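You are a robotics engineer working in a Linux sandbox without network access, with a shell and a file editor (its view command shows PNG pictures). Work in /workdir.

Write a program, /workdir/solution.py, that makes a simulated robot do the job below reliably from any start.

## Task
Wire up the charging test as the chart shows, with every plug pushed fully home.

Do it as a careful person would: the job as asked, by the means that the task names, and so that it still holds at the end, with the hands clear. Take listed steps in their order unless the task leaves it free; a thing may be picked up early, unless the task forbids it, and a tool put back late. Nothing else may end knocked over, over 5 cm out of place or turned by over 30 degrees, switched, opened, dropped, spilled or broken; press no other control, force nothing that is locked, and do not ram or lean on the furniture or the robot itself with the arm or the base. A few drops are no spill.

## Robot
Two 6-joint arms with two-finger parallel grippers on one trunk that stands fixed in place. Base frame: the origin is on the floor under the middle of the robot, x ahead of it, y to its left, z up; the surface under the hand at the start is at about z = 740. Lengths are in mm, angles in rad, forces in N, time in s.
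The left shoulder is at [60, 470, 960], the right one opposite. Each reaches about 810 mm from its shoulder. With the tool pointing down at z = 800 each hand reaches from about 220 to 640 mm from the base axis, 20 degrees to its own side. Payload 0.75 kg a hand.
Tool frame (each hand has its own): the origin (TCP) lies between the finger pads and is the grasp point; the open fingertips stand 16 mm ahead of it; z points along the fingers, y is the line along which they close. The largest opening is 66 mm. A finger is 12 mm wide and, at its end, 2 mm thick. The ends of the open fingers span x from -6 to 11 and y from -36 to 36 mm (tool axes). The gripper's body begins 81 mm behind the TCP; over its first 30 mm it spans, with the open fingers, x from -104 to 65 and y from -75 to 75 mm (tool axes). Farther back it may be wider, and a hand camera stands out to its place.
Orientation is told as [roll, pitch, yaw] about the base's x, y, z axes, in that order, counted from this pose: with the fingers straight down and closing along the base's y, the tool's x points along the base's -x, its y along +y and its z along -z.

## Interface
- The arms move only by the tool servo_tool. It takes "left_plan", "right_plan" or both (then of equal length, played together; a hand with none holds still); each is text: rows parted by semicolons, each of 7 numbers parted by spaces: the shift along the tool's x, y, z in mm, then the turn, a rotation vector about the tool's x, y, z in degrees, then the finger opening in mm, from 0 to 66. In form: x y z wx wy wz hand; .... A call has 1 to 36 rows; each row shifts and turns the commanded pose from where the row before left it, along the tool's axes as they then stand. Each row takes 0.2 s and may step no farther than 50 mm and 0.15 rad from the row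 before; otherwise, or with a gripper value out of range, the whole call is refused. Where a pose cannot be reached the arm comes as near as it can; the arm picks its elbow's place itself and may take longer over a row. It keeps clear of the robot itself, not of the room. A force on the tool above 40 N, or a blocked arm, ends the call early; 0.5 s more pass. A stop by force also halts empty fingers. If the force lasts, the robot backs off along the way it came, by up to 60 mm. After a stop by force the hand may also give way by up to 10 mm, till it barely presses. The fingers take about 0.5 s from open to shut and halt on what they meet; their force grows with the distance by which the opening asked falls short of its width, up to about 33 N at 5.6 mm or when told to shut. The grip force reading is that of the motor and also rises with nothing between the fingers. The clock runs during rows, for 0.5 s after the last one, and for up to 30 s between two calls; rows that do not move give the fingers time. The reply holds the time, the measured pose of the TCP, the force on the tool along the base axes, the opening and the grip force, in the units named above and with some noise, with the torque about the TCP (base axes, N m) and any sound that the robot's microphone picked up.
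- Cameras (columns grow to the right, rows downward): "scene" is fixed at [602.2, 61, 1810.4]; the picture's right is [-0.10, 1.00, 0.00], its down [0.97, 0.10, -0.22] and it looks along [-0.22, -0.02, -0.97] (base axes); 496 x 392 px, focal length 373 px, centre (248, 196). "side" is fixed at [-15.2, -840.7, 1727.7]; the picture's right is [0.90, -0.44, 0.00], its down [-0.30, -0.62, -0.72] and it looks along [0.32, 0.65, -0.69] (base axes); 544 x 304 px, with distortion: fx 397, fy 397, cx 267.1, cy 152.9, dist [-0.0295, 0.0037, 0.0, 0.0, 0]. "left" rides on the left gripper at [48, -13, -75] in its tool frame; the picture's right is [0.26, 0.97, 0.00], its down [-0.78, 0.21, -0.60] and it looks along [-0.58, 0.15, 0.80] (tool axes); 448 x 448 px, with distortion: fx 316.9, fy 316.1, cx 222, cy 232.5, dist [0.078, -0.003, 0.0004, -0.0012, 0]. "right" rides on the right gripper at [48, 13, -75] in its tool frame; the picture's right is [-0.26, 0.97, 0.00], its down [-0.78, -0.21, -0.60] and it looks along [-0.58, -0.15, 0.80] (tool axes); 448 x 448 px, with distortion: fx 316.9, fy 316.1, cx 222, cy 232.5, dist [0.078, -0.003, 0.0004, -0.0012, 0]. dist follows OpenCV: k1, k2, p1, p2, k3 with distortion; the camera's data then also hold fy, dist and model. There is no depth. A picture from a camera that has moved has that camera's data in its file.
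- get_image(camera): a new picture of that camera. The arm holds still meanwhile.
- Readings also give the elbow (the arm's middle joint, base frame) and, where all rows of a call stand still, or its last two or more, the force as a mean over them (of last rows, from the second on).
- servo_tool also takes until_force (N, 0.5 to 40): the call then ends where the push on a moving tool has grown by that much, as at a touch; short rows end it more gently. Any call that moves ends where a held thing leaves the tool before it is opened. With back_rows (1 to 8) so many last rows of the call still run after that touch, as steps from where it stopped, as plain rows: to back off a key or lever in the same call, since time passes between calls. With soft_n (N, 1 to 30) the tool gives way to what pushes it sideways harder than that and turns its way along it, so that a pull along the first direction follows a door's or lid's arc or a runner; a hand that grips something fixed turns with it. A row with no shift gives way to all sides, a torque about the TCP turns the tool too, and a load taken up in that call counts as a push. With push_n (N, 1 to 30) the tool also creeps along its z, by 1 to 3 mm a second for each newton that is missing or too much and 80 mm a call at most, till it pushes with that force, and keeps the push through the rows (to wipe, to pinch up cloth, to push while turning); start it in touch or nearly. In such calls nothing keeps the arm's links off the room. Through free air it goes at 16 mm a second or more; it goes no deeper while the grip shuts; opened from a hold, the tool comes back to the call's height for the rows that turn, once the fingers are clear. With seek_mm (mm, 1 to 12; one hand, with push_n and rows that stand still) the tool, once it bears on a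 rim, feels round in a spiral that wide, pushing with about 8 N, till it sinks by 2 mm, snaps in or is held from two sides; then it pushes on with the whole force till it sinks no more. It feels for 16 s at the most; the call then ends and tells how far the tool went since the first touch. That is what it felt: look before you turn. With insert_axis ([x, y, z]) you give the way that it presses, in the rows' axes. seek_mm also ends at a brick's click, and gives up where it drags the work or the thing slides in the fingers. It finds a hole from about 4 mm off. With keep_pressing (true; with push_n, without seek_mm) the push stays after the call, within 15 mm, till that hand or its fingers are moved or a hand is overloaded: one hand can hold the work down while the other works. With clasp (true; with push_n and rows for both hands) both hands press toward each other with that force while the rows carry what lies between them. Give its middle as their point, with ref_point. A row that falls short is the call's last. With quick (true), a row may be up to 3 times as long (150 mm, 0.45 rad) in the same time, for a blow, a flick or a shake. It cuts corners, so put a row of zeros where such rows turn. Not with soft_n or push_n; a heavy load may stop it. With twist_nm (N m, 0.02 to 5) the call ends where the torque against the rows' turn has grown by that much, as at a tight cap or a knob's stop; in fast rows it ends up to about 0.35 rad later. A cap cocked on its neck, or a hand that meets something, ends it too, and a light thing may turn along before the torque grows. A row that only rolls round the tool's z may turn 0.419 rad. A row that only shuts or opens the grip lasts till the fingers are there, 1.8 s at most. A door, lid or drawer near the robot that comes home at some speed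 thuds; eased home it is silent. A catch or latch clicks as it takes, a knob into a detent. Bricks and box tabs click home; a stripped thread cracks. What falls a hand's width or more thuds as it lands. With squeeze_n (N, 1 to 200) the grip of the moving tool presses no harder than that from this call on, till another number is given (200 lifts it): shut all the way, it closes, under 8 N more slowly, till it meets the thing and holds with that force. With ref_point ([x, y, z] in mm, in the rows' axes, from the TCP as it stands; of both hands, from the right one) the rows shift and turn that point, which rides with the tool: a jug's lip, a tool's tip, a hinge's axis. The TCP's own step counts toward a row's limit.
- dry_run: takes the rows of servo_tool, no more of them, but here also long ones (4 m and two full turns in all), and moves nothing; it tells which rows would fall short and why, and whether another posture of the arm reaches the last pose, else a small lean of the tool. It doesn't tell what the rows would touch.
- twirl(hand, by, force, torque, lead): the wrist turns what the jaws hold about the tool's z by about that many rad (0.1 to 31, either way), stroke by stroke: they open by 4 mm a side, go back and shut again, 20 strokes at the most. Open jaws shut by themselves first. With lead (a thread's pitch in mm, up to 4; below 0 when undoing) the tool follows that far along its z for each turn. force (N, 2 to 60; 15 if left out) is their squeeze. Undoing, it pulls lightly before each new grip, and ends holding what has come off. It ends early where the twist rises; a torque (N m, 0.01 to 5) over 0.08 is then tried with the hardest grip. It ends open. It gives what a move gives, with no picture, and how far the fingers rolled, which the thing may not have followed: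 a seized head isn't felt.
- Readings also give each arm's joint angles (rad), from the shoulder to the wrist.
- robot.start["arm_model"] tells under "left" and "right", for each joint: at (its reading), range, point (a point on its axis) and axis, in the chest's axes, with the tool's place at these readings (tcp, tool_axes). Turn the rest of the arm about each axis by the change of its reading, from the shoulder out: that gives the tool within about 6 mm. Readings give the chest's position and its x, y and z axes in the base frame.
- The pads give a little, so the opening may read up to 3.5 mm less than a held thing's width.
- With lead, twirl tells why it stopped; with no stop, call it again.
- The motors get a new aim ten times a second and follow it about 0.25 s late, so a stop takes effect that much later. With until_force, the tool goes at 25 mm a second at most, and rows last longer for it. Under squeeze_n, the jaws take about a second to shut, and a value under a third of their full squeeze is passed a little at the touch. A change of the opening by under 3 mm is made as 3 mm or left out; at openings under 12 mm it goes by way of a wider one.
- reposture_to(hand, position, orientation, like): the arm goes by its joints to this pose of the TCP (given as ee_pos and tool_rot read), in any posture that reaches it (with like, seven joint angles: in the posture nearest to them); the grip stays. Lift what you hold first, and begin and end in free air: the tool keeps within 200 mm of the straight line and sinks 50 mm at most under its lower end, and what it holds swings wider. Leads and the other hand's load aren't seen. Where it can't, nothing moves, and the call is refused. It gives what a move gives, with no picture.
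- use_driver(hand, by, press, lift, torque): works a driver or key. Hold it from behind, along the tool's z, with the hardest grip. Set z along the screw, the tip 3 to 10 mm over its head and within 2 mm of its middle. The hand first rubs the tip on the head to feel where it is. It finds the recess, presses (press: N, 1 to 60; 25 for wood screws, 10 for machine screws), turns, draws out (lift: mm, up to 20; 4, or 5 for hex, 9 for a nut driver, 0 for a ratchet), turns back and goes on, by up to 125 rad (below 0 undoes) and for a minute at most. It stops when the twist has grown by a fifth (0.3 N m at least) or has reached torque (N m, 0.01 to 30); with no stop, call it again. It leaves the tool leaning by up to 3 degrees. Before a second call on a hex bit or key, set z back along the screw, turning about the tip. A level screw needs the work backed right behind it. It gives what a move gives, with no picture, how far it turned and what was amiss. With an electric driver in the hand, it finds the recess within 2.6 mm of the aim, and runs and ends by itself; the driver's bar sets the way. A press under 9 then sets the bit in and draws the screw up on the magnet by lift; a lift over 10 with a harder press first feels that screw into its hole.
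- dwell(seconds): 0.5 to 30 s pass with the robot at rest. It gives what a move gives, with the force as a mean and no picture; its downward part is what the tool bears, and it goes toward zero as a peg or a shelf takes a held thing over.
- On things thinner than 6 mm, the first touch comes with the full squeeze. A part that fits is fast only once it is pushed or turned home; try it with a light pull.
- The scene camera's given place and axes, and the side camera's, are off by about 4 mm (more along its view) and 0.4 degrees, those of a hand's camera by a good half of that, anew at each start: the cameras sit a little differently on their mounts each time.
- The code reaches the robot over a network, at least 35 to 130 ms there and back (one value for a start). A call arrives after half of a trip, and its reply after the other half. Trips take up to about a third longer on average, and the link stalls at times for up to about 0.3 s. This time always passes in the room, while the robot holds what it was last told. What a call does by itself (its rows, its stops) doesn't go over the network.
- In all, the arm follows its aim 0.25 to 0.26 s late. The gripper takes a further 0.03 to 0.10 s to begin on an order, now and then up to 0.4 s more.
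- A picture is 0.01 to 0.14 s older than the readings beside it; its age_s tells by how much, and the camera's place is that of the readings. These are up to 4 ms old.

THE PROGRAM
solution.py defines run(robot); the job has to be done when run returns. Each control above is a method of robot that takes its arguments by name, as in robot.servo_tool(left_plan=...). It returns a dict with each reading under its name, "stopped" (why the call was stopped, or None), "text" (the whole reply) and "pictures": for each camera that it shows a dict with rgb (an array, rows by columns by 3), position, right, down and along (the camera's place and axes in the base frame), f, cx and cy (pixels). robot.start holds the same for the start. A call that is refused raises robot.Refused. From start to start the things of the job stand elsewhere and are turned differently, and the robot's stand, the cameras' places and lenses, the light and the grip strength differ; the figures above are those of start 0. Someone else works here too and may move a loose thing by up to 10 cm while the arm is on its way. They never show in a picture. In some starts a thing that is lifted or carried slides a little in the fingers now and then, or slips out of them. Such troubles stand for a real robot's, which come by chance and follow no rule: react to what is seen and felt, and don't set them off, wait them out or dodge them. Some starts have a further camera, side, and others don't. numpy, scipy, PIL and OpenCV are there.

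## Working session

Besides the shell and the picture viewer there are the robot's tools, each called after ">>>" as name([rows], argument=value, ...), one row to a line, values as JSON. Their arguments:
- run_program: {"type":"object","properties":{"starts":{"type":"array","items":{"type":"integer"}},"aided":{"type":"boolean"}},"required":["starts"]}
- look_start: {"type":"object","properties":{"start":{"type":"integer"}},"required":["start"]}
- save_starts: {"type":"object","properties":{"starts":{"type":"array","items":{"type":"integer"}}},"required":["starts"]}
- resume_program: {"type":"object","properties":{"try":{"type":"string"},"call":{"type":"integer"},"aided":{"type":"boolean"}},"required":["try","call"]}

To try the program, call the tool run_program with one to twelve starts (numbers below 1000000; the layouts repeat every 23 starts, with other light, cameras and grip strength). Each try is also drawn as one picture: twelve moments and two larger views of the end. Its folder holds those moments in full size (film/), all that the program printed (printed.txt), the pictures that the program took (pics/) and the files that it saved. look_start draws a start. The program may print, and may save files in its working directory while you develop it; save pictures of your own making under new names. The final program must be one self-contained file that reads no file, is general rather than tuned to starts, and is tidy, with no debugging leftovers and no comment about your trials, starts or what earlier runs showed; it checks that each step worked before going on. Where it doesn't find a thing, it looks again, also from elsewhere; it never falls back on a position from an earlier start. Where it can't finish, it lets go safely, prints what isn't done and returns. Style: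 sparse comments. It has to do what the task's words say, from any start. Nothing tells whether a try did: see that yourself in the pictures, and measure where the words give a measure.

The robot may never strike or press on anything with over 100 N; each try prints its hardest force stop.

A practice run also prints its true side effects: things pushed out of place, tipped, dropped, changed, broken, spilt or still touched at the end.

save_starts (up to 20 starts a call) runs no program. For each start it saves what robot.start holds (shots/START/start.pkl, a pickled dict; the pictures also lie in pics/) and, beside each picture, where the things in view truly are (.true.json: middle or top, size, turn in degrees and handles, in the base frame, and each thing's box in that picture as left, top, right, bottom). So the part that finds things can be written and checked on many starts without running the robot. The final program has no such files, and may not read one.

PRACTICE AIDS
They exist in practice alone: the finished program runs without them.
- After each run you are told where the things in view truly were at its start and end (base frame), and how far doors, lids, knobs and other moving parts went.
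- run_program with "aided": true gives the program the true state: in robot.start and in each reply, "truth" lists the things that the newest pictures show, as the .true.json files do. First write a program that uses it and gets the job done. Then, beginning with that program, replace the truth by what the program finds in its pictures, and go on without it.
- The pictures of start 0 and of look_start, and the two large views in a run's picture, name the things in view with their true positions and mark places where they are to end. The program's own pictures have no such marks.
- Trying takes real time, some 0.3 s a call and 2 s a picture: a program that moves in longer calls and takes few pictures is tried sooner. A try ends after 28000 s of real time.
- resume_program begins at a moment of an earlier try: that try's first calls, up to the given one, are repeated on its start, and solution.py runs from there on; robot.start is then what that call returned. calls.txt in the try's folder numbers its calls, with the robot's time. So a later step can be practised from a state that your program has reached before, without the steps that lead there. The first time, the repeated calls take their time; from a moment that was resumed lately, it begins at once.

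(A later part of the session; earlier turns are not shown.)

View /tmp/chk040b.png

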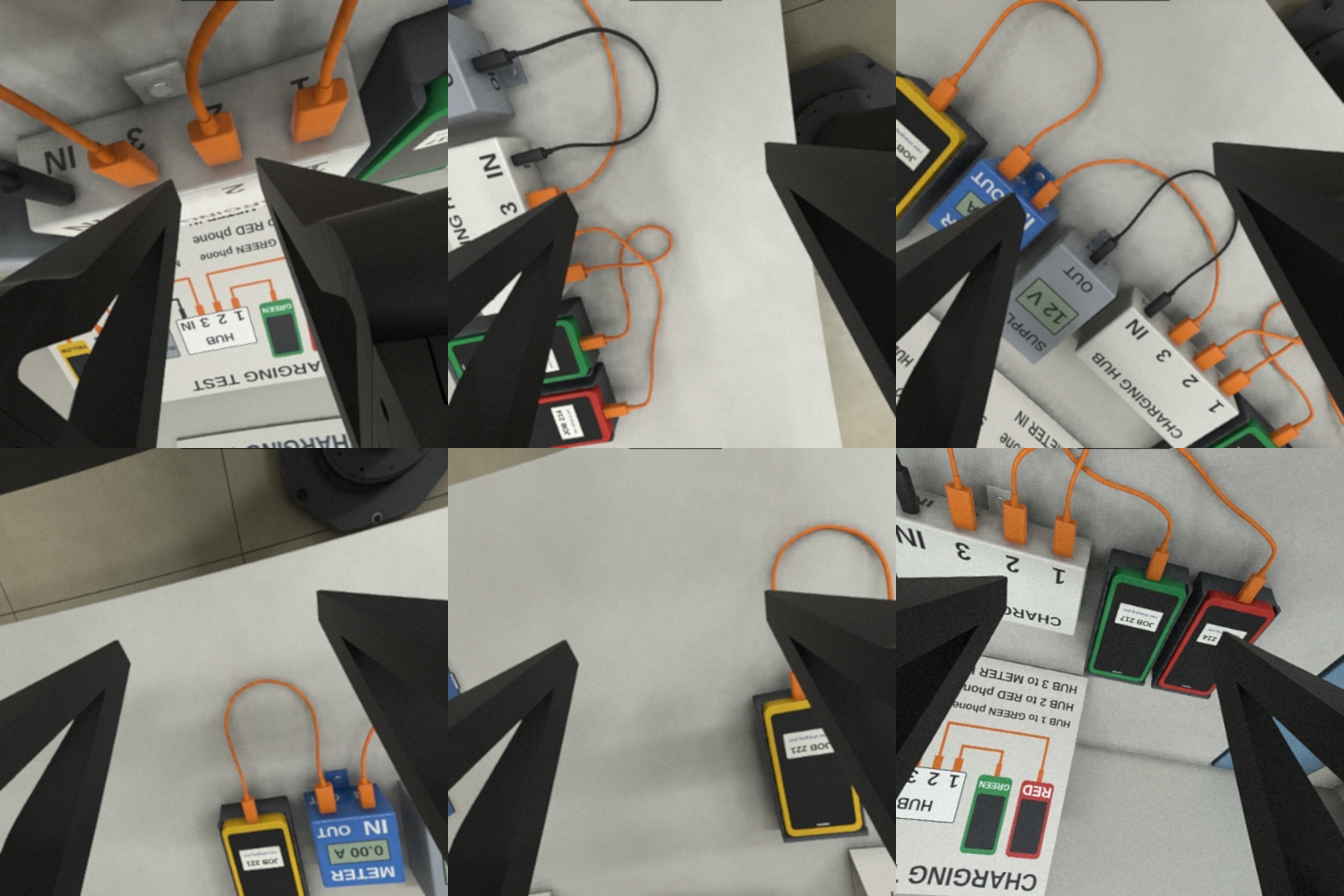

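>>> run_program(starts=[77424,147502,649956,649433,468456,134851,140662,3842])

```text
start 77424: the program ran to its end; ended at 673 s after 474 calls; force stops 0; side effects: none; picture: runs/041_start77424/film.png
truly, at the start (base frame, mm): charging lead middle [380.0, 202.0, 742.0]; wide plug middle [469.0, 254.0, 744.0], turned -91.0 degrees; narrow plug middle [469.0, 150.0, 744.0], turned -91.0 degrees; charging lead middle [284.0, 156.0, 743.0]; wide plug middle [371.0, 212.0, 745.0], turned -89.0 degrees; narrow plug middle [374.0, 107.0, 744.0], turned -89.0 degrees; charging lead middle [336.0, -76.0, 742.0]; wide plug middle [396.0, 5.0, 744.0], turned -65.0 degrees; narrow plug middle [440.0, -89.0, 744.0], turned -65.0 degrees; charging lead middle [289.0, -376.0, 742.0]; wide plug middle [330.0, -282.0, 744.0], turned -55.0 degrees; narrow plug middle [391.0, -367.0, 744.0], turned -55.0 degrees; power lead middle [253.0, -164.0, 742.0]; round plug middle [352.0, -133.0, 745.0], turned -103.0 degrees; round plug middle [328.0, -235.0, 745.0], turned -103.0 degrees; cased phone middle [561.0, 163.0, 776.0], turned -90.0 degrees
truly, at the end (base frame, mm): charging lead middle [405.0, 135.0, 759.0]; wide plug middle [476.0, 81.0, 776.0], turned -91.0 degrees; narrow plug middle [477.0, 163.0, 776.0], turned -90.0 degrees; charging lead middle [411.0, 147.0, 763.0]; wide plug middle [476.0, 41.0, 776.0], turned -91.0 degrees; narrow plug middle [476.0, 255.0, 776.0], turned -89.0 degrees; charging lead middle [404.0, -97.0, 758.0]; wide plug middle [476.0, 0.0, 776.0], turned -90.0 degrees; narrow plug middle [477.0, -198.0, 776.0], turned -90.0 degrees; charging lead middle [389.0, -280.0, 760.0]; wide plug middle [476.0,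 -238.0, 776.0], turned -90.0 degrees; narrow plug middle [477.0, -318.0, 776.0], turned -90.0 degrees; power lead middle [389.0, -80.0, 758.0]; round plug middle [477.0, -40.0, 776.0], turned -89.0 degrees; round plug middle [477.0, -120.0, 776.0], turned -90.0 degrees; speaker cover middle [468.0, 600.0, 754.0], turned -90.0 degrees
HUB 3: snapped home
METER IN: snapped home
HUB IN: snapped home
SUPPLY OUT: snapped home
YELLOW phone: snapped home
METER OUT: snapped home
HUB 1: snapped home
GREEN phone: snapped home
RED phone: snapped home
HUB 2: snapped home

start 147502: the program ran to its end; ended at 790 s after 509 calls; force stops 0; side effects: none; picture: runs/041_start147502/film.png
truly, at the start (base frame, mm): charging lead middle [246.0, 236.0, 742.0]; wide plug middle [347.0, 255.0, 744.0], turned -111.0 degrees; narrow plug middle [311.0, 157.0, 744.0], turned -111.0 degrees; charging lead middle [334.0, -14.0, 742.0]; wide plug middle [375.0, 76.0, 744.0], turned -61.0 degrees; narrow plug middle [442.0, -11.0, 744.0], turned -58.0 degrees; charging lead middle [334.0, -8.0, 744.0]; wide plug middle [433.0, 34.0, 744.0], turned -97.0 degrees; narrow plug middle [411.0, -71.0, 744.0], turned -93.0 degrees; charging lead middle [315.0, -340.0, 742.0]; wide plug middle [407.0, -294.0, 744.0], turned -95.0 degrees; narrow plug middle [399.0, -398.0, 744.0], turned -95.0 degrees; power lead middle [265.0, -169.0, 742.0]; round plug middle [364.0, -138.0, 745.0], turned -102.0 degrees; round plug middle [342.0, -239.0, 745.0], turned -102.0 degrees; cased phone middle [561.0, -318.0, 776.0], turned -90.0 degrees
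truly, at the end (base frame, mm): charging lead middle [410.0, 150.0, 767.0]; wide plug middle [476.0, 40.0, 776.0], turned -90.0 degrees; narrow plug middle [477.0, 255.0, 776.0], turned -90.0 degrees; charging lead middle [405.0, 139.0, 759.0]; wide plug middle [476.0, 80.0, 776.0], turned -91.0 degrees; narrow plug middle [477.0, 163.0, 776.0], turned -90.0 degrees; charging lead middle [402.0, -98.0, 766.0]; wide plug middle [477.0, 0.0, 776.0], turned -90.0 degrees; narrow plug middle [477.0, -198.0, 776.0], turned -90.0 degrees; charging lead middle [390.0, -279.0, 758.0]; wide plug middle [476.0, -238.0, 776.0], turned -90.0 degrees; narrow plug middle [477.0, -318.0, 776.0], turned -90.0 degrees; power lead middle [389.0, -80.0, 758.0]; round plug middle [477.0, -40.0, 776.0], turned -89.0 degrees; round plug middle [477.0, -120.0, 776.0], turned -90.0 degrees; cased phone middle [561.0, -318.0, 776.0], turned -90.0 degrees
HUB IN: snapped home
SUPPLY OUT: snapped home
METER OUT: snapped home
YELLOW phone: snapped home
HUB 3: snapped home
METER IN: snapped home
HUB 1: snapped home
GREEN phone: snapped home
HUB 2: snapped home
RED phone: snapped home

start 649956: the program ran to its end; ended at 679 s after 504 calls; force stops 0; side effects: none; picture: runs/041_start649956/film.png
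truly, at the start (base frame, mm): charging lead middle [409.0, 338.0, 742.0]; wide plug middle [497.0, 391.0, 744.0], turned -90.0 degrees; narrow plug middle [498.0, 287.0, 744.0], turned -90.0 degrees; charging lead middle [397.0, 185.0, 742.0]; wide plug middle [475.0, 253.0, 744.0], turned -80.0 degrees; narrow plug middle [494.0, 150.0, 744.0], turned -80.0 degrees; charging lead middle [327.0, 41.0, 742.0]; wide plug middle [408.0, 104.0, 744.0], turned -83.0 degrees; narrow plug middle [422.0, 1.0, 744.0], turned -82.0 degrees; charging lead middle [381.0, -335.0, 742.0]; wide plug middle [477.0, -298.0, 744.0], turned -100.0 degrees; narrow plug middle [460.0, -401.0, 744.0], turned -100.0 degrees; power lead middle [317.0, -119.0, 742.0]; round plug middle [398.0, -54.0, 745.0], turned -81.0 degrees; round plug middle [413.0, -157.0, 745.0], turned -81.0 degrees; cased phone middle [611.0, 255.0, 776.0], turned -90.0 degrees
truly, at the end (base frame, mm): charging lead middle [461.0, 147.0, 764.0]; wide plug middle [526.0, 40.0, 776.0], turned -91.0 degrees; narrow plug middle [527.0, 255.0, 776.0], turned -90.0 degrees; charging lead middle [456.0, 138.0, 759.0]; wide plug middle [526.0, 81.0, 776.0], turned -91.0 degrees; narrow plug middle [527.0, 163.0, 776.0], turned -90.0 degrees; charging lead middle [451.0, -100.0, 766.0]; wide plug middle [526.0, -1.0, 776.0], turned -87.0 degrees; narrow plug middle [527.0, -198.0, 776.0], turned -90.0 degrees; charging lead middle [440.0, -278.0, 758.0]; wide plug middle [526.0, -238.0, 776.0], turned -90.0 degrees; narrow plug middle [527.0, -319.0, 776.0], turned -90.0 degrees; power lead middle [439.0, -80.0, 757.0]; round plug middle [527.0, -40.0, 776.0], turned -90.0 degrees; round plug middle [526.0, -120.0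, 776.0], turned -89.0 degrees; cased phone middle [611.0, -318.0, 776.0], turned -90.0 degrees
HUB IN: snapped home
SUPPLY OUT: snapped home
METER OUT: snapped home
YELLOW phone: snapped home
HUB 3: snapped home
METER IN: snapped home
HUB 1: snapped home
GREEN phone: snapped home
RED phone: snapped home
HUB 2: snapped home

start 649433: the program ran to its end; ended at 770 s after 486 calls; force stops 0; side effects: none; picture: runs/041_start649433/film.png
truly, at the start (base frame, mm): charging lead middle [377.0, 403.0, 742.0]; wide plug middle [479.0, 414.0, 744.0], turned -115.0 degrees; narrow plug middle [436.0, 320.0, 744.0], turned -115.0 degrees; charging lead middle [342.0, 177.0, 742.0]; wide plug middle [421.0, 244.0, 744.0], turned -80.0 degrees; narrow plug middle [438.0, 142.0, 744.0], turned -80.0 degrees; charging lead middle [322.0, 142.0, 743.0]; wide plug middle [418.0, 182.0, 744.0], turned -100.0 degrees; narrow plug middle [401.0, 77.0, 744.0], turned -96.0 degrees; charging lead middle [278.0, -171.0, 743.0]; wide plug middle [372.0, -128.0, 744.0], turned -96.0 degrees; narrow plug middle [360.0, -232.0, 744.0], turned -97.0 degrees; power lead middle [320.0, -108.0, 742.0]; round plug middle [414.0, -66.0, 745.0], turned -96.0 degrees; round plug middle [403.0, -170.0, 745.0], turned -96.0 degrees; cased phone middle [561.0, -268.0, 776.0], turned -90.0 degrees
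truly, at the end (base frame, mm): charging lead middle [409.0, 200.0, 766.0]; wide plug middle [476.0, 91.0, 776.0], turned -91.0 degrees; narrow plug middle [476.0, 305.0, 776.0], turned -90.0 degrees; charging lead middle [405.0, 188.0, 759.0]; wide plug middle [476.0, 131.0, 776.0], turned -91.0 degrees; narrow plug middle [477.0, 213.0, 776.0], turned -90.0 degrees; charging lead middle [402.0, -48.0, 766.0]; wide plug middle [476.0, 50.0, 776.0], turned -90.0 degrees; narrow plug middle [477.0, -148.0, 776.0], turned -90.0 degrees; charging lead middle [390.0, -229.0, 758.0]; wide plug middle [476.0, -188.0, 776.0], turned -90.0 degrees; narrow plug middle [477.0, -268.0, 776.0], turned -90.0 degrees; power lead middle [389.0, -29.0, 758.0]; round plug middle [477.0, 10.0, 776.0], turned -90.0 degrees; round plug middle [477.0, -70.0, 776.0], turned -90.0 degrees; blue return box left inner wall middle [373.0, -653.0, 741.0], turned to 0.0 degrees (shut 90.0, open 0.0)
truly, parts that move: blue return box left inner wall turns from 90 (shut) to 0 (open) degrees: 0 at the start, 0 to 0 on the way, 0 at the end
METER OUT: snapped home
YELLOW phone: snapped home
HUB IN: snapped home
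SUPPLY OUT: snapped home
HUB 3: snapped home
METER IN: snapped home
HUB 1: snapped home
GREEN phone: snapped home
HUB 2: snapped home
RED phone: snapped home

start 468456: the program ran to its end; ended at 792 s after 501 calls; force stops 0; side effects: none; picture: runs/041_start468456/film.png
truly, at the start (base frame, mm): charging lead middle [413.0, 312.0, 742.0]; wide plug middle [516.0, 323.0, 744.0], turned -116.0 degrees; narrow plug middle [471.0, 229.0, 744.0], turned -113.0 degrees; charging lead middle [354.0, 233.0, 743.0]; wide plug middle [451.0, 269.0, 745.0], turned -100.0 degrees; narrow plug middle [432.0, 167.0, 744.0], turned -99.0 degrees; charging lead middle [334.0, 114.0, 742.0]; wide plug middle [436.0, 125.0, 744.0], turned -114.0 degrees; narrow plug middle [393.0, 31.0, 744.0], turned -114.0 degrees; charging lead middle [282.0, -188.0, 741.0]; wide plug middle [385.0, -200.0, 744.0], turned -127.0 degrees; narrow plug middle [322.0, -283.0, 744.0], turned -127.0 degrees; power lead middle [359.0, -87.0, 742.0]; round plug middle [436.0, -18.0, 745.0], turned -78.0 degrees; round plug middle [457.0, -119.0, 745.0], turned -78.0 degrees; cased phone middle [611.0, 163.0, 776.0], turned -90.0 degrees
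truly, at the end (base frame, mm): charging lead middle [461.0, 148.0, 765.0]; wide plug middle [526.0, 41.0, 776.0], turned -91.0 degrees; narrow plug middle [527.0, 255.0, 776.0], turned -90.0 degrees; charging lead middle [458.0, 141.0, 759.0]; wide plug middle [526.0, 80.0, 776.0], turned -90.0 degrees; narrow plug middle [527.0, 163.0, 776.0], turned -89.0 degrees; charging lead middle [451.0, -100.0, 766.0]; wide plug middle [526.0, 0.0, 776.0], turned -88.0 degrees; narrow plug middle [527.0, -198.0, 776.0], turned -90.0 degrees; charging lead middle [440.0, -278.0, 758.0]; wide plug middle [526.0, -238.0, 776.0], turned -90.0 degrees; narrow plug middle [527.0, -318.0, 776.0], turned -90.0 degrees; power lead middle [439.0, -80.0, 757.0]; round plug middle [527.0, -40.0, 776.0], turned -90.0 degrees; round plug middle [527.0, -120.0, 776.0], turned -89.0 degrees; speaker cover middle [518.0, 600.0, 754.0], turned -90.0 degrees
METER OUT: snapped home
YELLOW phone: snapped home
HUB IN: snapped home
SUPPLY OUT: snapped home
HUB 3: snapped home
METER IN: snapped home
HUB 1: snapped home
GREEN phone: snapped home
RED phone: snapped home
HUB 2: snapped home

start 134851: the program ran to its end; ended at 822 s after 530 calls; force stops 0; side effects: none; picture: runs/041_start134851/film.png
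truly, at the start (base frame, mm): charging lead middle [308.0, 303.0, 743.0]; wide plug middle [409.0, 324.0, 744.0], turned -109.0 degrees; narrow plug middle [375.0, 225.0, 745.0], turned -109.0 degrees; charging lead middle [371.0, 202.0, 742.0]; wide plug middle [466.0, 242.0, 744.0], turned -98.0 degrees; narrow plug middle [452.0, 139.0, 744.0], turned -98.0 degrees; charging lead middle [326.0, 53.0, 742.0]; wide plug middle [429.0, 55.0, 744.0], turned -119.0 degrees; narrow plug middle [378.0, -36.0, 744.0], turned -119.0 degrees; charging lead middle [295.0, -452.0, 742.0]; wide plug middle [352.0, -366.0, 744.0], turned -64.0 degrees; narrow plug middle [398.0, -460.0, 744.0], turned -64.0 degrees; power lead middle [299.0, -252.0, 742.0]; round plug middle [350.0, -162.0, 745.0], turned -59.0 degrees; round plug middle [403.0, -252.0, 745.0], turned -59.0 degrees; cased phone middle [561.0, 113.0, 776.0], turned -90.0 degrees
truly, at the end (base frame, mm): charging lead middle [410.0, 100.0, 767.0]; wide plug middle [476.0, -10.0, 776.0], turned -90.0 degrees; narrow plug middle [477.0, 205.0, 776.0], turned -90.0 degrees; charging lead middle [406.0, 90.0, 759.0]; wide plug middle [476.0, 30.0, 776.0], turned -91.0 degrees; narrow plug middle [477.0, 113.0, 776.0], turned -90.0 degrees; charging lead middle [401.0, -150.0, 765.0]; wide plug middle [476.0, -51.0, 776.0], turned -88.0 degrees; narrow plug middle [477.0, -248.0, 776.0], turned -92.0 degrees; charging lead middle [389.0, -330.0, 761.0]; wide plug middle [476.0, -288.0, 777.0], turned -89.0 degrees; narrow plug middle [476.0, -368.0, 776.0], turned -89.0 degrees; power lead middle [389.0, -129.0, 757.0]; round plug middle [477.0, -90.0, 776.0], turned -89.0 degrees; round plug middle [477.0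, -170.0, 776.0], turned -90.0 degrees; speaker cover middle [468.0, 550.0, 754.0], turned -90.0 degrees
HUB IN: snapped home
SUPPLY OUT: snapped home
METER IN: snapped home
Setback: the plug does not lie where it was seen
HUB 3: snapped home
YELLOW phone: snapped home
METER OUT: snapped home
HUB 1: snapped home
GREEN phone: snapped home
HUB 2: snapped home
RED phone: snapped home

start 140662: the program ran to its end; ended at 738 s after 510 calls; force stops 0; side effects: none; picture: runs/041_start140662/film.png
truly, at the start (base frame, mm): charging lead middle [387.0, 312.0, 742.0]; wide plug middle [482.0, 352.0, 744.0], turned -98.0 degrees; narrow plug middle [469.0, 249.0, 744.0], turned -97.0 degrees; charging lead middle [377.0, 134.0, 742.0]; wide plug middle [466.0, 187.0, 744.0], turned -90.0 degrees; narrow plug middle [466.0, 83.0, 744.0], turned -90.0 degrees; charging lead middle [259.0, -33.0, 743.0]; wide plug middle [353.0, 11.0, 744.0], turned -95.0 degrees; narrow plug middle [341.0, -96.0, 745.0], turned -97.0 degrees; charging lead middle [255.0, -294.0, 742.0]; wide plug middle [342.0, -239.0, 744.0], turned -89.0 degrees; narrow plug middle [344.0, -343.0, 744.0], turned -89.0 degrees; power lead middle [320.0, -100.0, 742.0]; round plug middle [417.0, -62.0, 745.0], turned -99.0 degrees; round plug middle [401.0, -165.0, 745.0], turned -99.0 degrees; cased phone middle [561.0, 113.0, 776.0], turned -90.0 degrees
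truly, at the end (base frame, mm): charging lead middle [411.0, 97.0, 765.0]; wide plug middle [476.0, -9.0, 776.0], turned -91.0 degrees; narrow plug middle [477.0, 205.0, 776.0], turned -90.0 degrees; charging lead middle [408.0, 91.0, 759.0]; wide plug middle [476.0, 30.0, 776.0], turned -90.0 degrees; narrow plug middle [477.0, 113.0, 776.0], turned -90.0 degrees; charging lead middle [402.0, -149.0, 763.0]; wide plug middle [476.0, -50.0, 776.0], turned -89.0 degrees; narrow plug middle [477.0, -248.0, 776.0], turned -90.0 degrees; charging lead middle [390.0, -329.0, 758.0]; wide plug middle [476.0, -288.0, 776.0], turned -90.0 degrees; narrow plug middle [477.0, -369.0, 776.0], turned -89.0 degrees; power lead middle [389.0, -130.0, 756.0]; round plug middle [477.0, -90.0, 776.0], turned -89.0 degrees; round plug middle [477.0, -170.0, 776.0], turned -90.0 degrees; speaker cover middle [468.0, 550.0, 754.0], turned -90.0 degrees
METER OUT: snapped home
YELLOW phone: snapped home
HUB IN: snapped home
SUPPLY OUT: snapped home
HUB 3: snapped home
METER IN: snapped home
HUB 1: snapped home
GREEN phone: snapped home
RED phone: snapped home
HUB 2: snapped home

start 3842: the program ran to its end; ended at 743 s after 491 calls; force stops 0; side effects: none; picture: runs/041_start3842/film.png
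truly, at the start (base frame, mm): charging lead middle [430.0, 362.0, 742.0]; wide plug middle [523.0, 408.0, 744.0], turned -94.0 degrees; narrow plug middle [515.0, 304.0, 744.0], turned -94.0 degrees; charging lead middle [335.0, 178.0, 743.0]; wide plug middle [438.0, 175.0, 744.0], turned -123.0 degrees; narrow plug middle [382.0, 87.0, 745.0], turned -122.0 degrees; charging lead middle [386.0, 126.0, 742.0]; wide plug middle [489.0, 123.0, 744.0], turned -122.0 degrees; narrow plug middle [434.0, 35.0, 744.0], turned -122.0 degrees; charging lead middle [345.0, -316.0, 742.0]; wide plug middle [448.0, -317.0, 744.0], turned -121.0 degrees; narrow plug middle [394.0, -406.0, 744.0], turned -121.0 degrees; power lead middle [294.0, -173.0, 742.0]; round plug middle [386.0, -125.0, 745.0], turned -92.0 degrees; round plug middle [381.0, -229.0, 745.0], turned -92.0 degrees; cased phone middle [611.0, -318.0, 776.0], turned -90.0 degrees
truly, at the end (base frame, mm): charging lead middle [460.0, 147.0, 764.0]; wide plug middle [526.0, 40.0, 775.0], turned -91.0 degrees; narrow plug middle [527.0, 255.0, 776.0], turned -89.0 degrees; charging lead middle [459.0, 142.0, 759.0]; wide plug middle [526.0, 80.0, 776.0], turned -91.0 degrees; narrow plug middle [527.0, 163.0, 776.0], turned -90.0 degrees; charging lead middle [451.0, -98.0, 767.0]; wide plug middle [526.0, 0.0, 776.0], turned -89.0 degrees; narrow plug middle [526.0, -198.0, 776.0], turned -92.0 degrees; charging lead middle [440.0, -278.0, 758.0]; wide plug middle [526.0, -238.0, 776.0], turned -90.0 degrees; narrow plug middle [527.0, -318.0, 776.0], turned -90.0 degrees; power lead middle [439.0, -78.0, 758.0]; round plug middle [527.0, -40.0, 776.0], turned -90.0 degrees; round plug middle [527.0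, -120.0, 776.0], turned -91.0 degrees; speaker cover middle [518.0, 600.0, 754.0], turned -90.0 degrees
HUB IN: snapped home
SUPPLY OUT: snapped home
METER OUT: snapped home
YELLOW phone: snapped home
HUB 3: snapped home
METER IN: snapped home
HUB 1: snapped home
GREEN phone: snapped home
RED phone: snapped home
HUB 2: snapped home
```

>>> run_program(starts=[915729,7581,221628,813181,227941,175912,916799,176584])

```text
start 915729: the program ran to its end; ended at 792 s after 558 calls; force stops 0; side effects: none; picture: runs/042_start915729/film.png
truly, at the start (base frame, mm): charging lead middle [403.0, 350.0, 742.0]; wide plug middle [475.0, 424.0, 744.0], turned -75.0 degrees; narrow plug middle [502.0, 324.0, 744.0], turned -75.0 degrees; charging lead middle [322.0, 160.0, 742.0]; wide plug middle [400.0, 227.0, 744.0], turned -80.0 degrees; narrow plug middle [418.0, 124.0, 744.0], turned -80.0 degrees; charging lead middle [321.0, 23.0, 742.0]; wide plug middle [407.0, 79.0, 744.0], turned -88.0 degrees; narrow plug middle [411.0, -25.0, 744.0], turned -88.0 degrees; charging lead middle [284.0, -214.0, 742.0]; wide plug middle [386.0, -224.0, 745.0], turned -126.0 degrees; narrow plug middle [325.0, -308.0, 744.0], turned -126.0 degrees; power lead middle [304.0, -161.0, 743.0]; round plug middle [355.0, -71.0, 745.0], turned -60.0 degrees; round plug middle [408.0, -160.0, 745.0], turned -60.0 degrees; cased phone middle [611.0, -268.0, 776.0], turned -90.0 degrees
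truly, at the end (base frame, mm): charging lead middle [460.0, 199.0, 767.0]; wide plug middle [527.0, 90.0, 776.0], turned -90.0 degrees; narrow plug middle [527.0, 305.0, 776.0], turned -90.0 degrees; charging lead middle [455.0, 188.0, 759.0]; wide plug middle [526.0, 130.0, 776.0], turned -90.0 degrees; narrow plug middle [527.0, 213.0, 776.0], turned -90.0 degrees; charging lead middle [454.0, -48.0, 759.0]; wide plug middle [526.0, 50.0, 776.0], turned -90.0 degrees; narrow plug middle [527.0, -148.0, 776.0], turned -91.0 degrees; charging lead middle [440.0, -227.0, 759.0]; wide plug middle [526.0, -188.0, 776.0], turned -90.0 degrees; narrow plug middle [527.0, -268.0, 776.0], turned -90.0 degrees; power lead middle [439.0, -30.0, 758.0]; round plug middle [527.0, 10.0, 776.0], turned -89.0 degrees; round plug middle [527.0, -70.0, 776.0], turned -89.0 degrees; blue return box left inner wall middle [423.0, -653.0, 741.0], turned to 0.0 degrees (shut 90.0, open 0.0)
truly, parts that move: blue return box left inner wall turns from 90 (shut) to 0 (open) degrees: 0 at the start, 0 to 0 on the way, 0 at the end
METER OUT: snapped home
YELLOW phone: snapped home
HUB 3: snapped home
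METER IN: snapped home
HUB 1: snapped home
GREEN phone: snapped home
HUB 2: snapped home
RED phone: snapped home
HUB IN: snapped home
SUPPLY OUT: snapped home

start 7581: the program ran to its end; ended at 1059 s after 653 calls; force stops 0; side effects: none; picture: runs/042_start7581/film.png
truly, at the start (base frame, mm): charging lead middle [273.0, 286.0, 743.0]; wide plug middle [370.0, 323.0, 744.0], turned -100.0 degrees; narrow plug middle [351.0, 220.0, 744.0], turned -100.0 degrees; charging lead middle [321.0, 217.0, 742.0]; wide plug middle [422.0, 237.0, 744.0], turned -109.0 degrees; narrow plug middle [388.0, 139.0, 744.0], turned -109.0 degrees; charging lead middle [312.0, 3.0, 742.0]; wide plug middle [390.0, 62.0, 744.0], turned -78.0 degrees; narrow plug middle [412.0, -39.0, 744.0], turned -78.0 degrees; charging lead middle [309.0, -233.0, 742.0]; wide plug middle [402.0, -191.0, 744.0], turned -96.0 degrees; narrow plug middle [393.0, -291.0, 744.0], turned -95.0 degrees; power lead middle [277.0, -119.0, 742.0]; round plug middle [342.0, -51.0, 745.0], turned -75.0 degrees; round plug middle [378.0, -121.0, 745.0], turned -64.0 degrees; cased phone middle [561.0, 213.0, 776.0], turned -90.0 degrees
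truly, at the end (base frame, mm): charging lead middle [413.0, 197.0, 763.0]; wide plug middle [476.0, 91.0, 776.0], turned -91.0 degrees; narrow plug middle [477.0, 305.0, 776.0], turned -90.0 degrees; charging lead middle [405.0, 156.0, 760.0]; wide plug middle [476.0, 131.0, 776.0], turned -91.0 degrees; narrow plug middle [477.0, 213.0, 776.0], turned -90.0 degrees; charging lead middle [401.0, -44.0, 766.0]; wide plug middle [476.0, 50.0, 776.0], turned -88.0 degrees; narrow plug middle [477.0, -148.0, 776.0], turned -90.0 degrees; charging lead middle [390.0, -228.0, 757.0]; wide plug middle [476.0, -188.0, 776.0], turned -90.0 degrees; narrow plug middle [477.0, -268.0, 776.0], turned -90.0 degrees; power lead middle [389.0, -32.0, 759.0]; round plug middle [477.0, 10.0, 776.0], turned -90.0 degrees; round plug middle [477.0, -70.0, 776.0], turned -90.0 degrees; cased phone middle [561.0, 305.0, 776.0], turned -90.0 degrees
truly, parts that move: blue return box left inner wall turns from 90 (shut) to 0 (open) degrees: 0 at the start, 0 to 0 on the way, 0 at the end
METER OUT: snapped home
YELLOW phone: snapped home
SUPPLY OUT: snapped home
HUB IN: snapped home
HUB 3: snapped home
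Setback: no plug was found that can be taken
HUB 3: taking the plug out to lay its lead anew
HUB 3: snapped home
Setback: the plug does not lie where it was seen
METER IN: snapped home
GREEN phone: snapped home
HUB 1: snapped home
RED phone: snapped home
HUB 2: snapped home

start 221628: the program ran to its end; ended at 739 s after 532 calls; force stops 0; side effects: none; picture: runs/042_start221628/film.png
truly, at the start (base frame, mm): charging lead middle [366.0, 351.0, 742.0]; wide plug middle [466.0, 377.0, 744.0], turned -106.0 degrees; narrow plug middle [437.0, 277.0, 744.0], turned -106.0 degrees; charging lead middle [367.0, -25.0, 742.0]; wide plug middle [398.0, 66.0, 744.0], turned -56.0 degrees; narrow plug middle [477.0, -9.0, 744.0], turned -54.0 degrees; charging lead middle [376.0, -16.0, 743.0]; wide plug middle [466.0, 37.0, 744.0], turned -92.0 degrees; narrow plug middle [463.0, -69.0, 744.0], turned -88.0 degrees; charging lead middle [274.0, -347.0, 741.0]; wide plug middle [336.0, -265.0, 744.0], turned -68.0 degrees; narrow plug middle [376.0, -361.0, 744.0], turned -68.0 degrees; power lead middle [357.0, -157.0, 742.0]; round plug middle [457.0, -130.0, 745.0], turned -105.0 degrees; round plug middle [431.0, -230.0, 745.0], turned -105.0 degrees; cased phone middle [598.0, -318.0, 776.0], turned -90.0 degrees
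truly, at the end (base frame, mm): charging lead middle [460.0, 148.0, 765.0]; wide plug middle [526.0, 41.0, 776.0], turned -91.0 degrees; narrow plug middle [526.0, 256.0, 776.0], turned -90.0 degrees; charging lead middle [458.0, 142.0, 759.0]; wide plug middle [526.0, 81.0, 776.0], turned -91.0 degrees; narrow plug middle [527.0, 163.0, 776.0], turned -90.0 degrees; charging lead middle [452.0, -99.0, 765.0]; wide plug middle [526.0, 0.0, 776.0], turned -90.0 degrees; narrow plug middle [527.0, -198.0, 776.0], turned -90.0 degrees; charging lead middle [440.0, -279.0, 758.0]; wide plug middle [526.0, -238.0, 776.0], turned -90.0 degrees; narrow plug middle [527.0, -318.0, 776.0], turned -90.0 degrees; power lead middle [439.0, -80.0, 758.0]; round plug middle [527.0, -40.0, 776.0], turned -90.0 degrees; round plug middle [526.0, -120.0, 776.0], turned -88.0 degrees; speaker cover middle [518.0, 600.0, 754.0], turned -90.0 degrees
HUB IN: snapped home
SUPPLY OUT: snapped home
METER OUT: snapped home
YELLOW phone: snapped home
METER IN: snapped home
HUB 3: snapped home
HUB 1: snapped home
GREEN phone: snapped home
RED phone: snapped home
HUB 2: snapped home

start 813181: the program ran to its end; ended at 765 s after 489 calls; force stops 0; side effects: none; picture: runs/042_start813181/film.png
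truly, at the start (base frame, mm): charging lead middle [290.0, 214.0, 742.0]; wide plug middle [391.0, 236.0, 744.0], turned -108.0 degrees; narrow plug middle [358.0, 137.0, 744.0], turned -108.0 degrees; charging lead middle [283.0, 93.0, 743.0]; wide plug middle [334.0, 183.0, 745.0], turned -61.0 degrees; narrow plug middle [385.0, 92.0, 744.0], turned -61.0 degrees; charging lead middle [350.0, 27.0, 742.0]; wide plug middle [445.0, 84.0, 744.0], turned -99.0 degrees; narrow plug middle [430.0, -19.0, 744.0], turned -99.0 degrees; charging lead middle [306.0, -312.0, 742.0]; wide plug middle [400.0, -271.0, 744.0], turned -97.0 degrees; narrow plug middle [387.0, -375.0, 744.0], turned -97.0 degrees; power lead middle [261.0, -123.0, 742.0]; round plug middle [325.0, -41.0, 745.0], turned -68.0 degrees; round plug middle [363.0, -138.0, 745.0], turned -68.0 degrees; cased phone middle [561.0, 255.0, 776.0], turned -90.0 degrees
truly, at the end (base frame, mm): charging lead middle [408.0, 142.0, 759.0]; wide plug middle [476.0, 81.0, 776.0], turned -90.0 degrees; narrow plug middle [477.0, 163.0, 776.0], turned -89.0 degrees; charging lead middle [410.0, 150.0, 766.0]; wide plug middle [476.0, 41.0, 776.0], turned -91.0 degrees; narrow plug middle [477.0, 255.0, 776.0], turned -90.0 degrees; charging lead middle [405.0, -105.0, 757.0]; wide plug middle [477.0, 0.0, 776.0], turned -90.0 degrees; narrow plug middle [477.0, -198.0, 776.0], turned -90.0 degrees; charging lead middle [390.0, -279.0, 759.0]; wide plug middle [476.0, -238.0, 776.0], turned -90.0 degrees; narrow plug middle [477.0, -318.0, 776.0], turned -89.0 degrees; power lead middle [389.0, -80.0, 759.0]; round plug middle [477.0, -40.0, 776.0], turned -90.0 degrees; round plug middle [476.0, -120.0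, 777.0], turned -89.0 degrees; speaker cover middle [468.0, 600.0, 754.0], turned -90.0 degrees
METER OUT: snapped home
YELLOW phone: snapped home
HUB 3: snapped home
METER IN: snapped home
HUB IN: snapped home
SUPPLY OUT: snapped home
HUB 1: snapped home
GREEN phone: snapped home
HUB 2: snapped home
RED phone: snapped home

start 227941: the program ran to its end; ended at 747 s after 523 calls; force stops 0; side effects: none; picture: runs/042_start227941/film.png
truly, at the start (base frame, mm): charging lead middle [358.0, 90.0, 742.0]; wide plug middle [401.0, 183.0, 744.0], turned -55.0 degrees; narrow plug middle [460.0, 98.0, 744.0], turned -55.0 degrees; charging lead middle [315.0, 70.0, 743.0]; wide plug middle [399.0, 127.0, 744.0], turned -84.0 degrees; narrow plug middle [409.0, 24.0, 744.0], turned -84.0 degrees; charging lead middle [280.0, -89.0, 742.0]; wide plug middle [323.0, 4.0, 744.0], turned -56.0 degrees; narrow plug middle [382.0, -82.0, 744.0], turned -56.0 degrees; charging lead middle [260.0, -344.0, 742.0]; wide plug middle [362.0, -331.0, 744.0], turned -113.0 degrees; narrow plug middle [321.0, -426.0, 744.0], turned -113.0 degrees; power lead middle [319.0, -211.0, 742.0]; round plug middle [419.0, -183.0, 745.0], turned -105.0 degrees; round plug middle [393.0, -284.0, 745.0], turned -105.0 degrees; cased phone middle [561.0, 113.0, 776.0], turned -90.0 degrees
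truly, at the end (base frame, mm): charging lead middle [409.0, 96.0, 759.0]; wide plug middle [476.0, 31.0, 776.0], turned -92.0 degrees; narrow plug middle [477.0, 113.0, 776.0], turned -90.0 degrees; charging lead middle [401.0, -148.0, 765.0]; wide plug middle [476.0, -50.0, 776.0], turned -90.0 degrees; narrow plug middle [477.0, -248.0, 776.0], turned -90.0 degrees; charging lead middle [411.0, 99.0, 766.0]; wide plug middle [477.0, -10.0, 776.0], turned -90.0 degrees; narrow plug middle [477.0, 205.0, 776.0], turned -90.0 degrees; charging lead middle [390.0, -328.0, 758.0]; wide plug middle [476.0, -288.0, 776.0], turned -90.0 degrees; narrow plug middle [477.0, -368.0, 776.0], turned -90.0 degrees; power lead middle [389.0, -132.0, 757.0]; round plug middle [477.0, -90.0, 776.0], turned -90.0 degrees; round plug middle [477.0, -170.0, 776.0], turned -90.0 degrees; cased phone middle [561.0, -368.0, 776.0], turned -90.0 degrees
HUB IN: snapped home
SUPPLY OUT: snapped home
METER OUT: snapped home
YELLOW phone: snapped home
METER IN: snapped home
HUB 3: snapped home
HUB 1: snapped home
GREEN phone: snapped home
HUB 2: snapped home
RED phone: snapped home

start 175912: the program ran to its end; ended at 733 s after 497 calls; force stops 0; side effects: none; picture: runs/042_start175912/film.png
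truly, at the start (base frame, mm): charging lead middle [247.0, 330.0, 742.0]; wide plug middle [339.0, 377.0, 744.0], turned -93.0 degrees; narrow plug middle [333.0, 273.0, 744.0], turned -93.0 degrees; charging lead middle [384.0, 407.0, 742.0]; wide plug middle [469.0, 384.0, 744.0], turned -125.0 degrees; narrow plug middle [409.0, 299.0, 744.0], turned -125.0 degrees; charging lead middle [240.0, 63.0, 742.0]; wide plug middle [285.0, 155.0, 744.0], turned -57.0 degrees; narrow plug middle [342.0, 68.0, 744.0], turned -57.0 degrees; charging lead middle [361.0, -287.0, 742.0]; wide plug middle [453.0, -240.0, 744.0], turned -94.0 degrees; narrow plug middle [446.0, -344.0, 744.0], turned -94.0 degrees; power lead middle [285.0, -78.0, 742.0]; round plug middle [373.0, -23.0, 745.0], turned -88.0 degrees; round plug middle [376.0, -127.0, 745.0], turned -88.0 degrees; cased phone middle [561.0, 355.0, 776.0], turned -90.0 degrees
truly, at the end (base frame, mm): charging lead middle [405.0, 207.0, 759.0]; wide plug middle [476.0, 181.0, 776.0], turned -91.0 degrees; narrow plug middle [476.0, 263.0, 776.0], turned -90.0 degrees; charging lead middle [403.0, 8.0, 768.0]; wide plug middle [476.0, 100.0, 776.0], turned -89.0 degrees; narrow plug middle [477.0, -98.0, 776.0], turned -90.0 degrees; charging lead middle [409.0, 251.0, 767.0]; wide plug middle [476.0, 140.0, 776.0], turned -91.0 degrees; narrow plug middle [477.0, 355.0, 776.0], turned -90.0 degrees; charging lead middle [390.0, -179.0, 758.0]; wide plug middle [477.0, -138.0, 776.0], turned -90.0 degrees; narrow plug middle [477.0, -218.0, 776.0], turned -90.0 degrees; power lead middle [389.0, 21.0, 758.0]; round plug middle [477.0, 60.0, 776.0], turned -91.0 degrees; round plug middle [477.0, -20.0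, 776.0], turned -90.0 degrees; blue return box left inner wall middle [373.0, -603.0, 741.0], turned to 0.0 degrees (shut 90.0, open 0.0)
truly, parts that move: blue return box left inner wall turns from 90 (shut) to 0 (open) degrees: 0 at the start, 0 to 0 on the way, 0 at the end
METER OUT: snapped home
YELLOW phone: snapped home
HUB IN: snapped home
SUPPLY OUT: snapped home
HUB 3: snapped home
METER IN: snapped home
GREEN phone: snapped home
HUB 1: snapped home
HUB 2: snapped home
RED phone: snapped home

start 916799: the program ran to its end; ended at 761 s after 516 calls; force stops 0; side effects: none; picture: runs/042_start916799/film.png
truly, at the start (base frame, mm): charging lead middle [312.0, 218.0, 742.0]; wide plug middle [413.0, 237.0, 744.0], turned -110.0 degrees; narrow plug middle [377.0, 139.0, 744.0], turned -110.0 degrees; charging lead middle [365.0, 31.0, 742.0]; wide plug middle [423.0, 82.0, 744.0], turned -62.0 degrees; narrow plug middle [472.0, -10.0, 744.0], turned -62.0 degrees; charging lead middle [269.0, -32.0, 741.0]; wide plug middle [350.0, 33.0, 745.0], turned -81.0 degrees; narrow plug middle [364.0, -70.0, 744.0], turned -82.0 degrees; charging lead middle [315.0, -442.0, 742.0]; wide plug middle [372.0, -357.0, 744.0], turned -65.0 degrees; narrow plug middle [417.0, -451.0, 744.0], turned -65.0 degrees; power lead middle [347.0, -174.0, 742.0]; round plug middle [443.0, -136.0, 745.0], turned -98.0 degrees; round plug middle [428.0, -239.0, 745.0], turned -98.0 degrees; cased phone middle [611.0, 63.0, 776.0], turned -90.0 degrees
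truly, at the end (base frame, mm): charging lead middle [463.0, 43.0, 761.0]; wide plug middle [526.0, -60.0, 776.0], turned -90.0 degrees; narrow plug middle [527.0, 155.0, 776.0], turned -89.0 degrees; charging lead middle [463.0, 24.0, 763.0]; wide plug middle [526.0, -20.0, 776.0], turned -90.0 degrees; narrow plug middle [527.0, 63.0, 776.0], turned -90.0 degrees; charging lead middle [452.0, -200.0, 765.0]; wide plug middle [526.0, -100.0, 776.0], turned -89.0 degrees; narrow plug middle [527.0, -298.0, 776.0], turned -90.0 degrees; charging lead middle [439.0, -379.0, 762.0]; wide plug middle [527.0, -338.0, 777.0], turned -90.0 degrees; narrow plug middle [527.0, -418.0, 776.0], turned -90.0 degrees; power lead middle [439.0, -181.0, 758.0]; round plug middle [527.0, -140.0, 776.0], turned -89.0 degrees; round plug middle [526.0, -220.0, 777.0], turned -88.0 degrees; speaker cover middle [518.0, 500.0, 754.0], turned -90.0 degrees
HUB IN: snapped home
SUPPLY OUT: snapped home
METER IN: snapped home
HUB 3: snapped home
YELLOW phone: snapped home
METER OUT: snapped home
HUB 1: snapped home
GREEN phone: snapped home
RED phone: snapped home
HUB 2: snapped home

start 176584: the program ran to its end; ended at 795 s after 537 calls; force stops 0; side effects: none; picture: runs/042_start176584/film.png
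truly, at the start (base frame, mm): charging lead middle [306.0, 300.0, 742.0]; wide plug middle [398.0, 346.0, 744.0], turned -94.0 degrees; narrow plug middle [391.0, 242.0, 744.0], turned -94.0 degrees; charging lead middle [228.0, 157.0, 742.0]; wide plug middle [316.0, 211.0, 744.0], turned -89.0 degrees; narrow plug middle [318.0, 107.0, 744.0], turned -89.0 degrees; charging lead middle [273.0, -55.0, 742.0]; wide plug middle [370.0, -19.0, 744.0], turned -101.0 degrees; narrow plug middle [351.0, -122.0, 744.0], turned -101.0 degrees; charging lead middle [256.0, -455.0, 742.0]; wide plug middle [309.0, -366.0, 744.0], turned -62.0 degrees; narrow plug middle [359.0, -458.0, 744.0], turned -62.0 degrees; power lead middle [269.0, -207.0, 742.0]; round plug middle [368.0, -177.0, 745.0], turned -103.0 degrees; round plug middle [345.0, -278.0, 745.0], turned -103.0 degrees; cased phone middle [511.0, 113.0, 776.0], turned -90.0 degrees
truly, at the end (base frame, mm): charging lead middle [356.0, 90.0, 759.0]; wide plug middle [426.0, 30.0, 776.0], turned -91.0 degrees; narrow plug middle [427.0, 113.0, 776.0], turned -90.0 degrees; charging lead middle [360.0, 99.0, 768.0]; wide plug middle [426.0, -10.0, 776.0], turned -90.0 degrees; narrow plug middle [427.0, 205.0, 776.0], turned -90.0 degrees; charging lead middle [353.0, -150.0, 766.0]; wide plug middle [426.0, -50.0, 776.0], turned -90.0 degrees; narrow plug middle [427.0, -248.0, 777.0], turned -90.0 degrees; charging lead middle [339.0, -330.0, 759.0]; wide plug middle [426.0, -288.0, 776.0], turned -90.0 degrees; narrow plug middle [426.0, -368.0, 776.0], turned -90.0 degrees; power lead middle [339.0, -131.0, 757.0]; round plug middle [427.0, -90.0, 776.0], turned -90.0 degrees; round plug middle [427.0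, -170.0, 776.0], turned -90.0 degrees; speaker cover middle [418.0, 550.0, 754.0], turned -90.0 degrees
HUB IN: snapped home
SUPPLY OUT: snapped home
YELLOW phone: snapped home
METER OUT: snapped home
HUB 1: snapped home
GREEN phone: snapped home
HUB 3: snapped home
METER IN: snapped home
HUB 2: snapped home
RED phone: snapped home
```

```bash
cd /workdir && md5sum solution.py runs/04[012]_start*/solution.py | awk '{print $1}' | sort | uniq -c && python3 lint.py solution.py; echo "--- imports / io"; grep -nE "^(import|from) |open\(|pickle|imwrite|imread|\.save\(|np\.load|truth|os\.|sys\." solution.py; echo "--- prints"; grep -n "print(" solution.py; echo "--- comments"; grep -nE "#" solution.py; echo "--- setbacks"; grep -HvE "snapped home" runs/04[012]_start*/printed.txt; for d in runs/04[012]_start*; do echo -n "$(grep -c 'snapped home' $d/printed.txt) "; done
```

```text
     25 de10302edc29d173187d6d10423bc77b
unused def run
--- imports / io
6:import collections
7:import functools
8:import itertools
9:import math
11:import cv2
12:import numpy as np
13:from scipy.spatial.transform import Rotation
--- prints
1909:                print(f"{socket}:", "snapped home" if fast else "looks home, but no snap was heard")
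2008:        print(f"{way.grasp.plug.socket}: taking the plug out to lay its lead anew")
2088:                print("Setback:", trouble)
2100:            print("Stopped:", trouble)
2102:        print("Not done: %s to %s" % link)
--- comments
25:# ---------------------------------------------------------------- geometry
119:# ---------------------------------------------------------------- the equipment
123:# name: plug that fits, y, number of the phone (0 for the screwed-down boxes)
130:# the first socket of a link takes the end that is on the left while the lead lies untwisted
134:# kind: half sizes of the body, radii of its long and end edges, length of the metal nose
138:# boxes around the start of the cord, from the plug's tail
140:# depth, y, half width, height
143:# silhouette of a finger in the tool frame; y counts from its gripping face
151:# advance and outlines of the printed characters, 141 units high
235:# ---------------------------------------------------------------- pictures
461:# ---------------------------------------------------------------- the robot
529:    # per joint: sag by weight, friction without and by weight, and the scatter of where it stops
916:# ---------------------------------------------------------------- finding things
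1303:# ---------------------------------------------------------------- handling plugs
1657:# ---------------------------------------------------------------- the job
--- setbacks
runs/040_start800933/printed.txt:Setback: no plug was found that can be taken
runs/040_start800933/printed.txt:Setback: the plug slipped out of the fingers
runs/041_start134851/printed.txt:Setback: the plug does not lie where it was seen
runs/042_start7581/printed.txt:Setback: no plug was found that can be taken
runs/042_start7581/printed.txt:HUB 3: taking the plug out to lay its lead anew
runs/042_start7581/printed.txt:Setback: the plug does not lie where it was seen
10 10 10 10 10 10 10 10 10 10 10 10 10 10 10 10 10 10 10 10 11 10 10 10 
```

```bash
cd /workdir && sed -n 1,110p solution.py && echo ... && tail -130 solution.py
```

```text
"""Wires up the charging test with two soft arms, guided by the hand cameras.

Lengths are in mm. Poses are (position, rotation matrix) in the bench frame: the origin lies on the
bench top under the front faces of the devices, x points into the sockets, y to the left, z up.
"""
import collections
import functools
import itertools
import math

import cv2
import numpy as np
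from scipy.spatial.transform import Rotation

HANDS = ("left", "right")
EX, EY, EZ = np.eye(3)
CORNERS = np.array(list(itertools.product((-1, 1), repeat=3)))
TOOL_DOWN = np.diag([-1.0, 1.0, -1.0])


class Trouble(Exception):
    """A step did not work and may be tried again."""


# ---------------------------------------------------------------- geometry

def rod(v):
    return cv2.Rodrigues(np.array(v, float))[0]


def unrod(R):
    return Rotation.from_matrix(R).as_rotvec()


def norm(v):
    return np.linalg.norm(v, axis=-1)


def unit(v):
    return v / np.maximum(norm(v), 1e-9)[..., None]


def wrap(a):
    return (a + math.pi) % (2 * math.pi) - math.pi


def turn(yaw):
    return rod(EZ * yaw)


def heading(R):
    return math.atan2(R[1, 0], R[0, 0])


def nearest_rotation(M):
    u, _, v = np.linalg.svd(np.array(M, float))
    return u @ v


def chain(a, b):
    return a[0] + a[1] @ b[0], a[1] @ b[1]


def inverse(a):
    return -a[1].T @ a[0], a[1].T


def shifted(a, d):
    return a[0] + d, a[1]


def at_height(a, z):
    return np.r_[a[0][:2], z], a[1]


def backed(a, distance):
    return a[0] - a[1][:, 2] * distance, a[1]


def placed(points, a):
    return points @ a[1].T + a[0]


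def rolled(a, angle):
    return a[0], a[1] @ rod(EX * angle)


def nudged(a, d):
    return a[0] + d[:3], rod(d[3:]) @ a[1]


def gap(a, b):
    """The shift and turn that take pose b to pose a."""
    return np.r_[a[0] - b[0], unrod(a[1] @ b[1].T)]


def lean(tilt, yaw=0.0):
    """Tool orientation with the fingers leaning forward by tilt degrees."""
    return turn(yaw) @ rod(-EY * math.radians(tilt)) @ TOOL_DOWN


def spread(mm, deg):
    return np.r_[np.broadcast_to(mm, 3), np.radians(np.broadcast_to(deg, 3))]


def pairs(*v):
    return np.array(v, float).reshape(-1, 2)


def oval(a, b, ra, rb, n=12, first=0, last=360):
...
        move = self.second_end() if begun else self.first_end()
        if not move:
            raise Trouble("no plug was found that can be taken")
        self.link = LINKS[move.socket]
        return move

    def approach(self, way, distance):
        self.cell.take_turn(way.arm)
        way.arm.opening = way.grasp.opening
        way.arm.travel(backed(way.grasp.tool(), distance), way.posture)

    def pick(self, way):
        """Takes a plug from the bench, slides it clear and lifts it."""
        arm, grasp, plug = way.arm, way.grasp, way.grasp.plug
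        self.botched.append((grasp.tool()[0], grasp.style))
        self.approach(way, 40)
        view = self.cell.look(arm)
        if not grasp.steps:
            seen = grasp.plug = identify(view, plug.kind, plug.pose[0], heading(plug.pose[1]), 4, 25)
            if seen.score < 0.4 or norm(seen.pose[0] - plug.pose[0]) > 12 or seen.upright() != plug.upright():
                sure = seen.score > 0.6 and seen.near(plug)
                self.memory.closer.append((plug, seen if sure else Plug(plug.kind, plug.pose, 0.1)))
                raise Trouble("the plug does not lie where it was seen")
        self.memory.closer.clear()
        hold = self.hold = pinch(arm, grasp)
        if not grasp.steps and not grasp.width - 2.7 < arm.width < grasp.plug.widest() + 0.5:
            self.let_go()
            raise Trouble("the fingers did not shut on the plug alone")
        if plug.upright() and not grasp.steps:
            hold.look(0.7, [2, 0.5, 2])
        out = shifted(hold.pose(), way.out[0] - plug.pose[0])
        hold.carry(out, at_height(out, LIFT), step=14)

    def unplug(self, way):
        """Takes a plug out of its socket again and lifts it."""
        print(f"{way.grasp.plug.socket}: taking the plug out to lay its lead anew")
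        self.approach(way, 36)
        self.cell.look(way.arm)
        hold = pinch(way.arm, way.grasp)
        hold.pull()
        self.hold, self.failures[self.link] = hold, 0
        hold.carry(at_height(way.out, LIFT), step=14)
        for socket in self.link:
            self.tries[socket, True] = self.tries[socket, False] = 0

    def fetch(self, move):
        """Plugs one plug in, or else moves it to a better place."""
        cell, way, socket, plug = self.cell, move.way, move.socket, move.way.grasp.plug
        self.tries[socket, move.home] += 1
        (self.unplug if plug.socket else self.pick)(way)
        self.hold.lift(move.via[0])
        if move.landing:
            self.hold.carry(move.via[1], step=15, rest=8)
            self.memory.laid[socket] = move.landing.plug.pose[0]
        self.hold.carry(move.via[-1], step=20)
        self.botched.clear()
        if not move.home:
            self.hold.lay(way.goal)
            plug.pose, self.hold, self.tries[socket, True] = way.goal, None, 0
            self.failures[self.link] += self.tries[socket, False] > 1
            if plug.mate.socket:
                self.memory.laid[plug.mate.socket] = plug.pose[0]
            return
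        snaps = cell.snaps
        self.tried.add(socket)
        self.hold.insert(socket)
        self.let_go()
        plug.pose = cell.plug_in(socket).pose
        self.pressed_again.discard(socket)
        self.verify(way, socket, cell.snaps > snaps)
        if socket not in cell.seated:
            raise Trouble(f"the plug did not stay in {socket}")
        self.tries[socket, True] = self.tries[socket, False] = self.failures[self.link] = 0

    def let_go(self):
        hold, self.hold = self.hold, None
        hold.release()

    def recover(self):
        """Lays down whatever is held and draws the fingers back; the end of a begun link goes back the way it came."""
        hold, self.hold = self.hold, None
        if hold:
            hold.held = hold.as_taken
        if hold and hold.pose()[0][2] > 15 and not hold.lost():
            place, R = hold.pose()
            spot = np.array([min(place[0], -110), place[1], hold.plug.half[2]]), turn(heading(R))
            route = [spot, at_height(spot, LIFT), at_height(spot, place[2])]
            if hold.trail and set(self.link) & self.cell.seated:
                route = hold.trail
            try:
                hold.move(*route[:0:-1], step=15, ramp=3)
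                return hold.lay(route[0])
            except Trouble:
                pass
        if hold:
            hold.release()

    def open_links(self):
        return [link for link in CHART if not set(link) <= self.cell.seated]

    def work(self):
        self.calibrate()
        span, setbacks = (), 0
        for _ in range(60):
            if setbacks > 20:
                break
            try:
                self.look_around((240, 200, 275)[setbacks % 3], span)
                if not self.open_links():
                    break
                pops, move = self.cell.pops, self.choose()
                self.fetch(move)
                begun = move.home and move.landing and self.cell.pops == pops
                span = (SOCKETS[move.socket][1], move.landing.plug.pose[0][1]) if begun else ()
            except (Trouble, self.cell.robot.Refused, np.linalg.LinAlgError) as trouble:
                print("Setback:", trouble)
                span, setbacks = (), setbacks + 1
                self.failures[self.link] += 1
                self.recover()


def run(robot):
    job = Job(robot)
    for step in (job.work, job.recover, *(arm.park for arm in job.cell.arms.values())):
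        try:
            step()
        except Exception as trouble:
            print("Stopped:", trouble)
    for link in job.open_links():
        print("Not done: %s to %s" % link)
```

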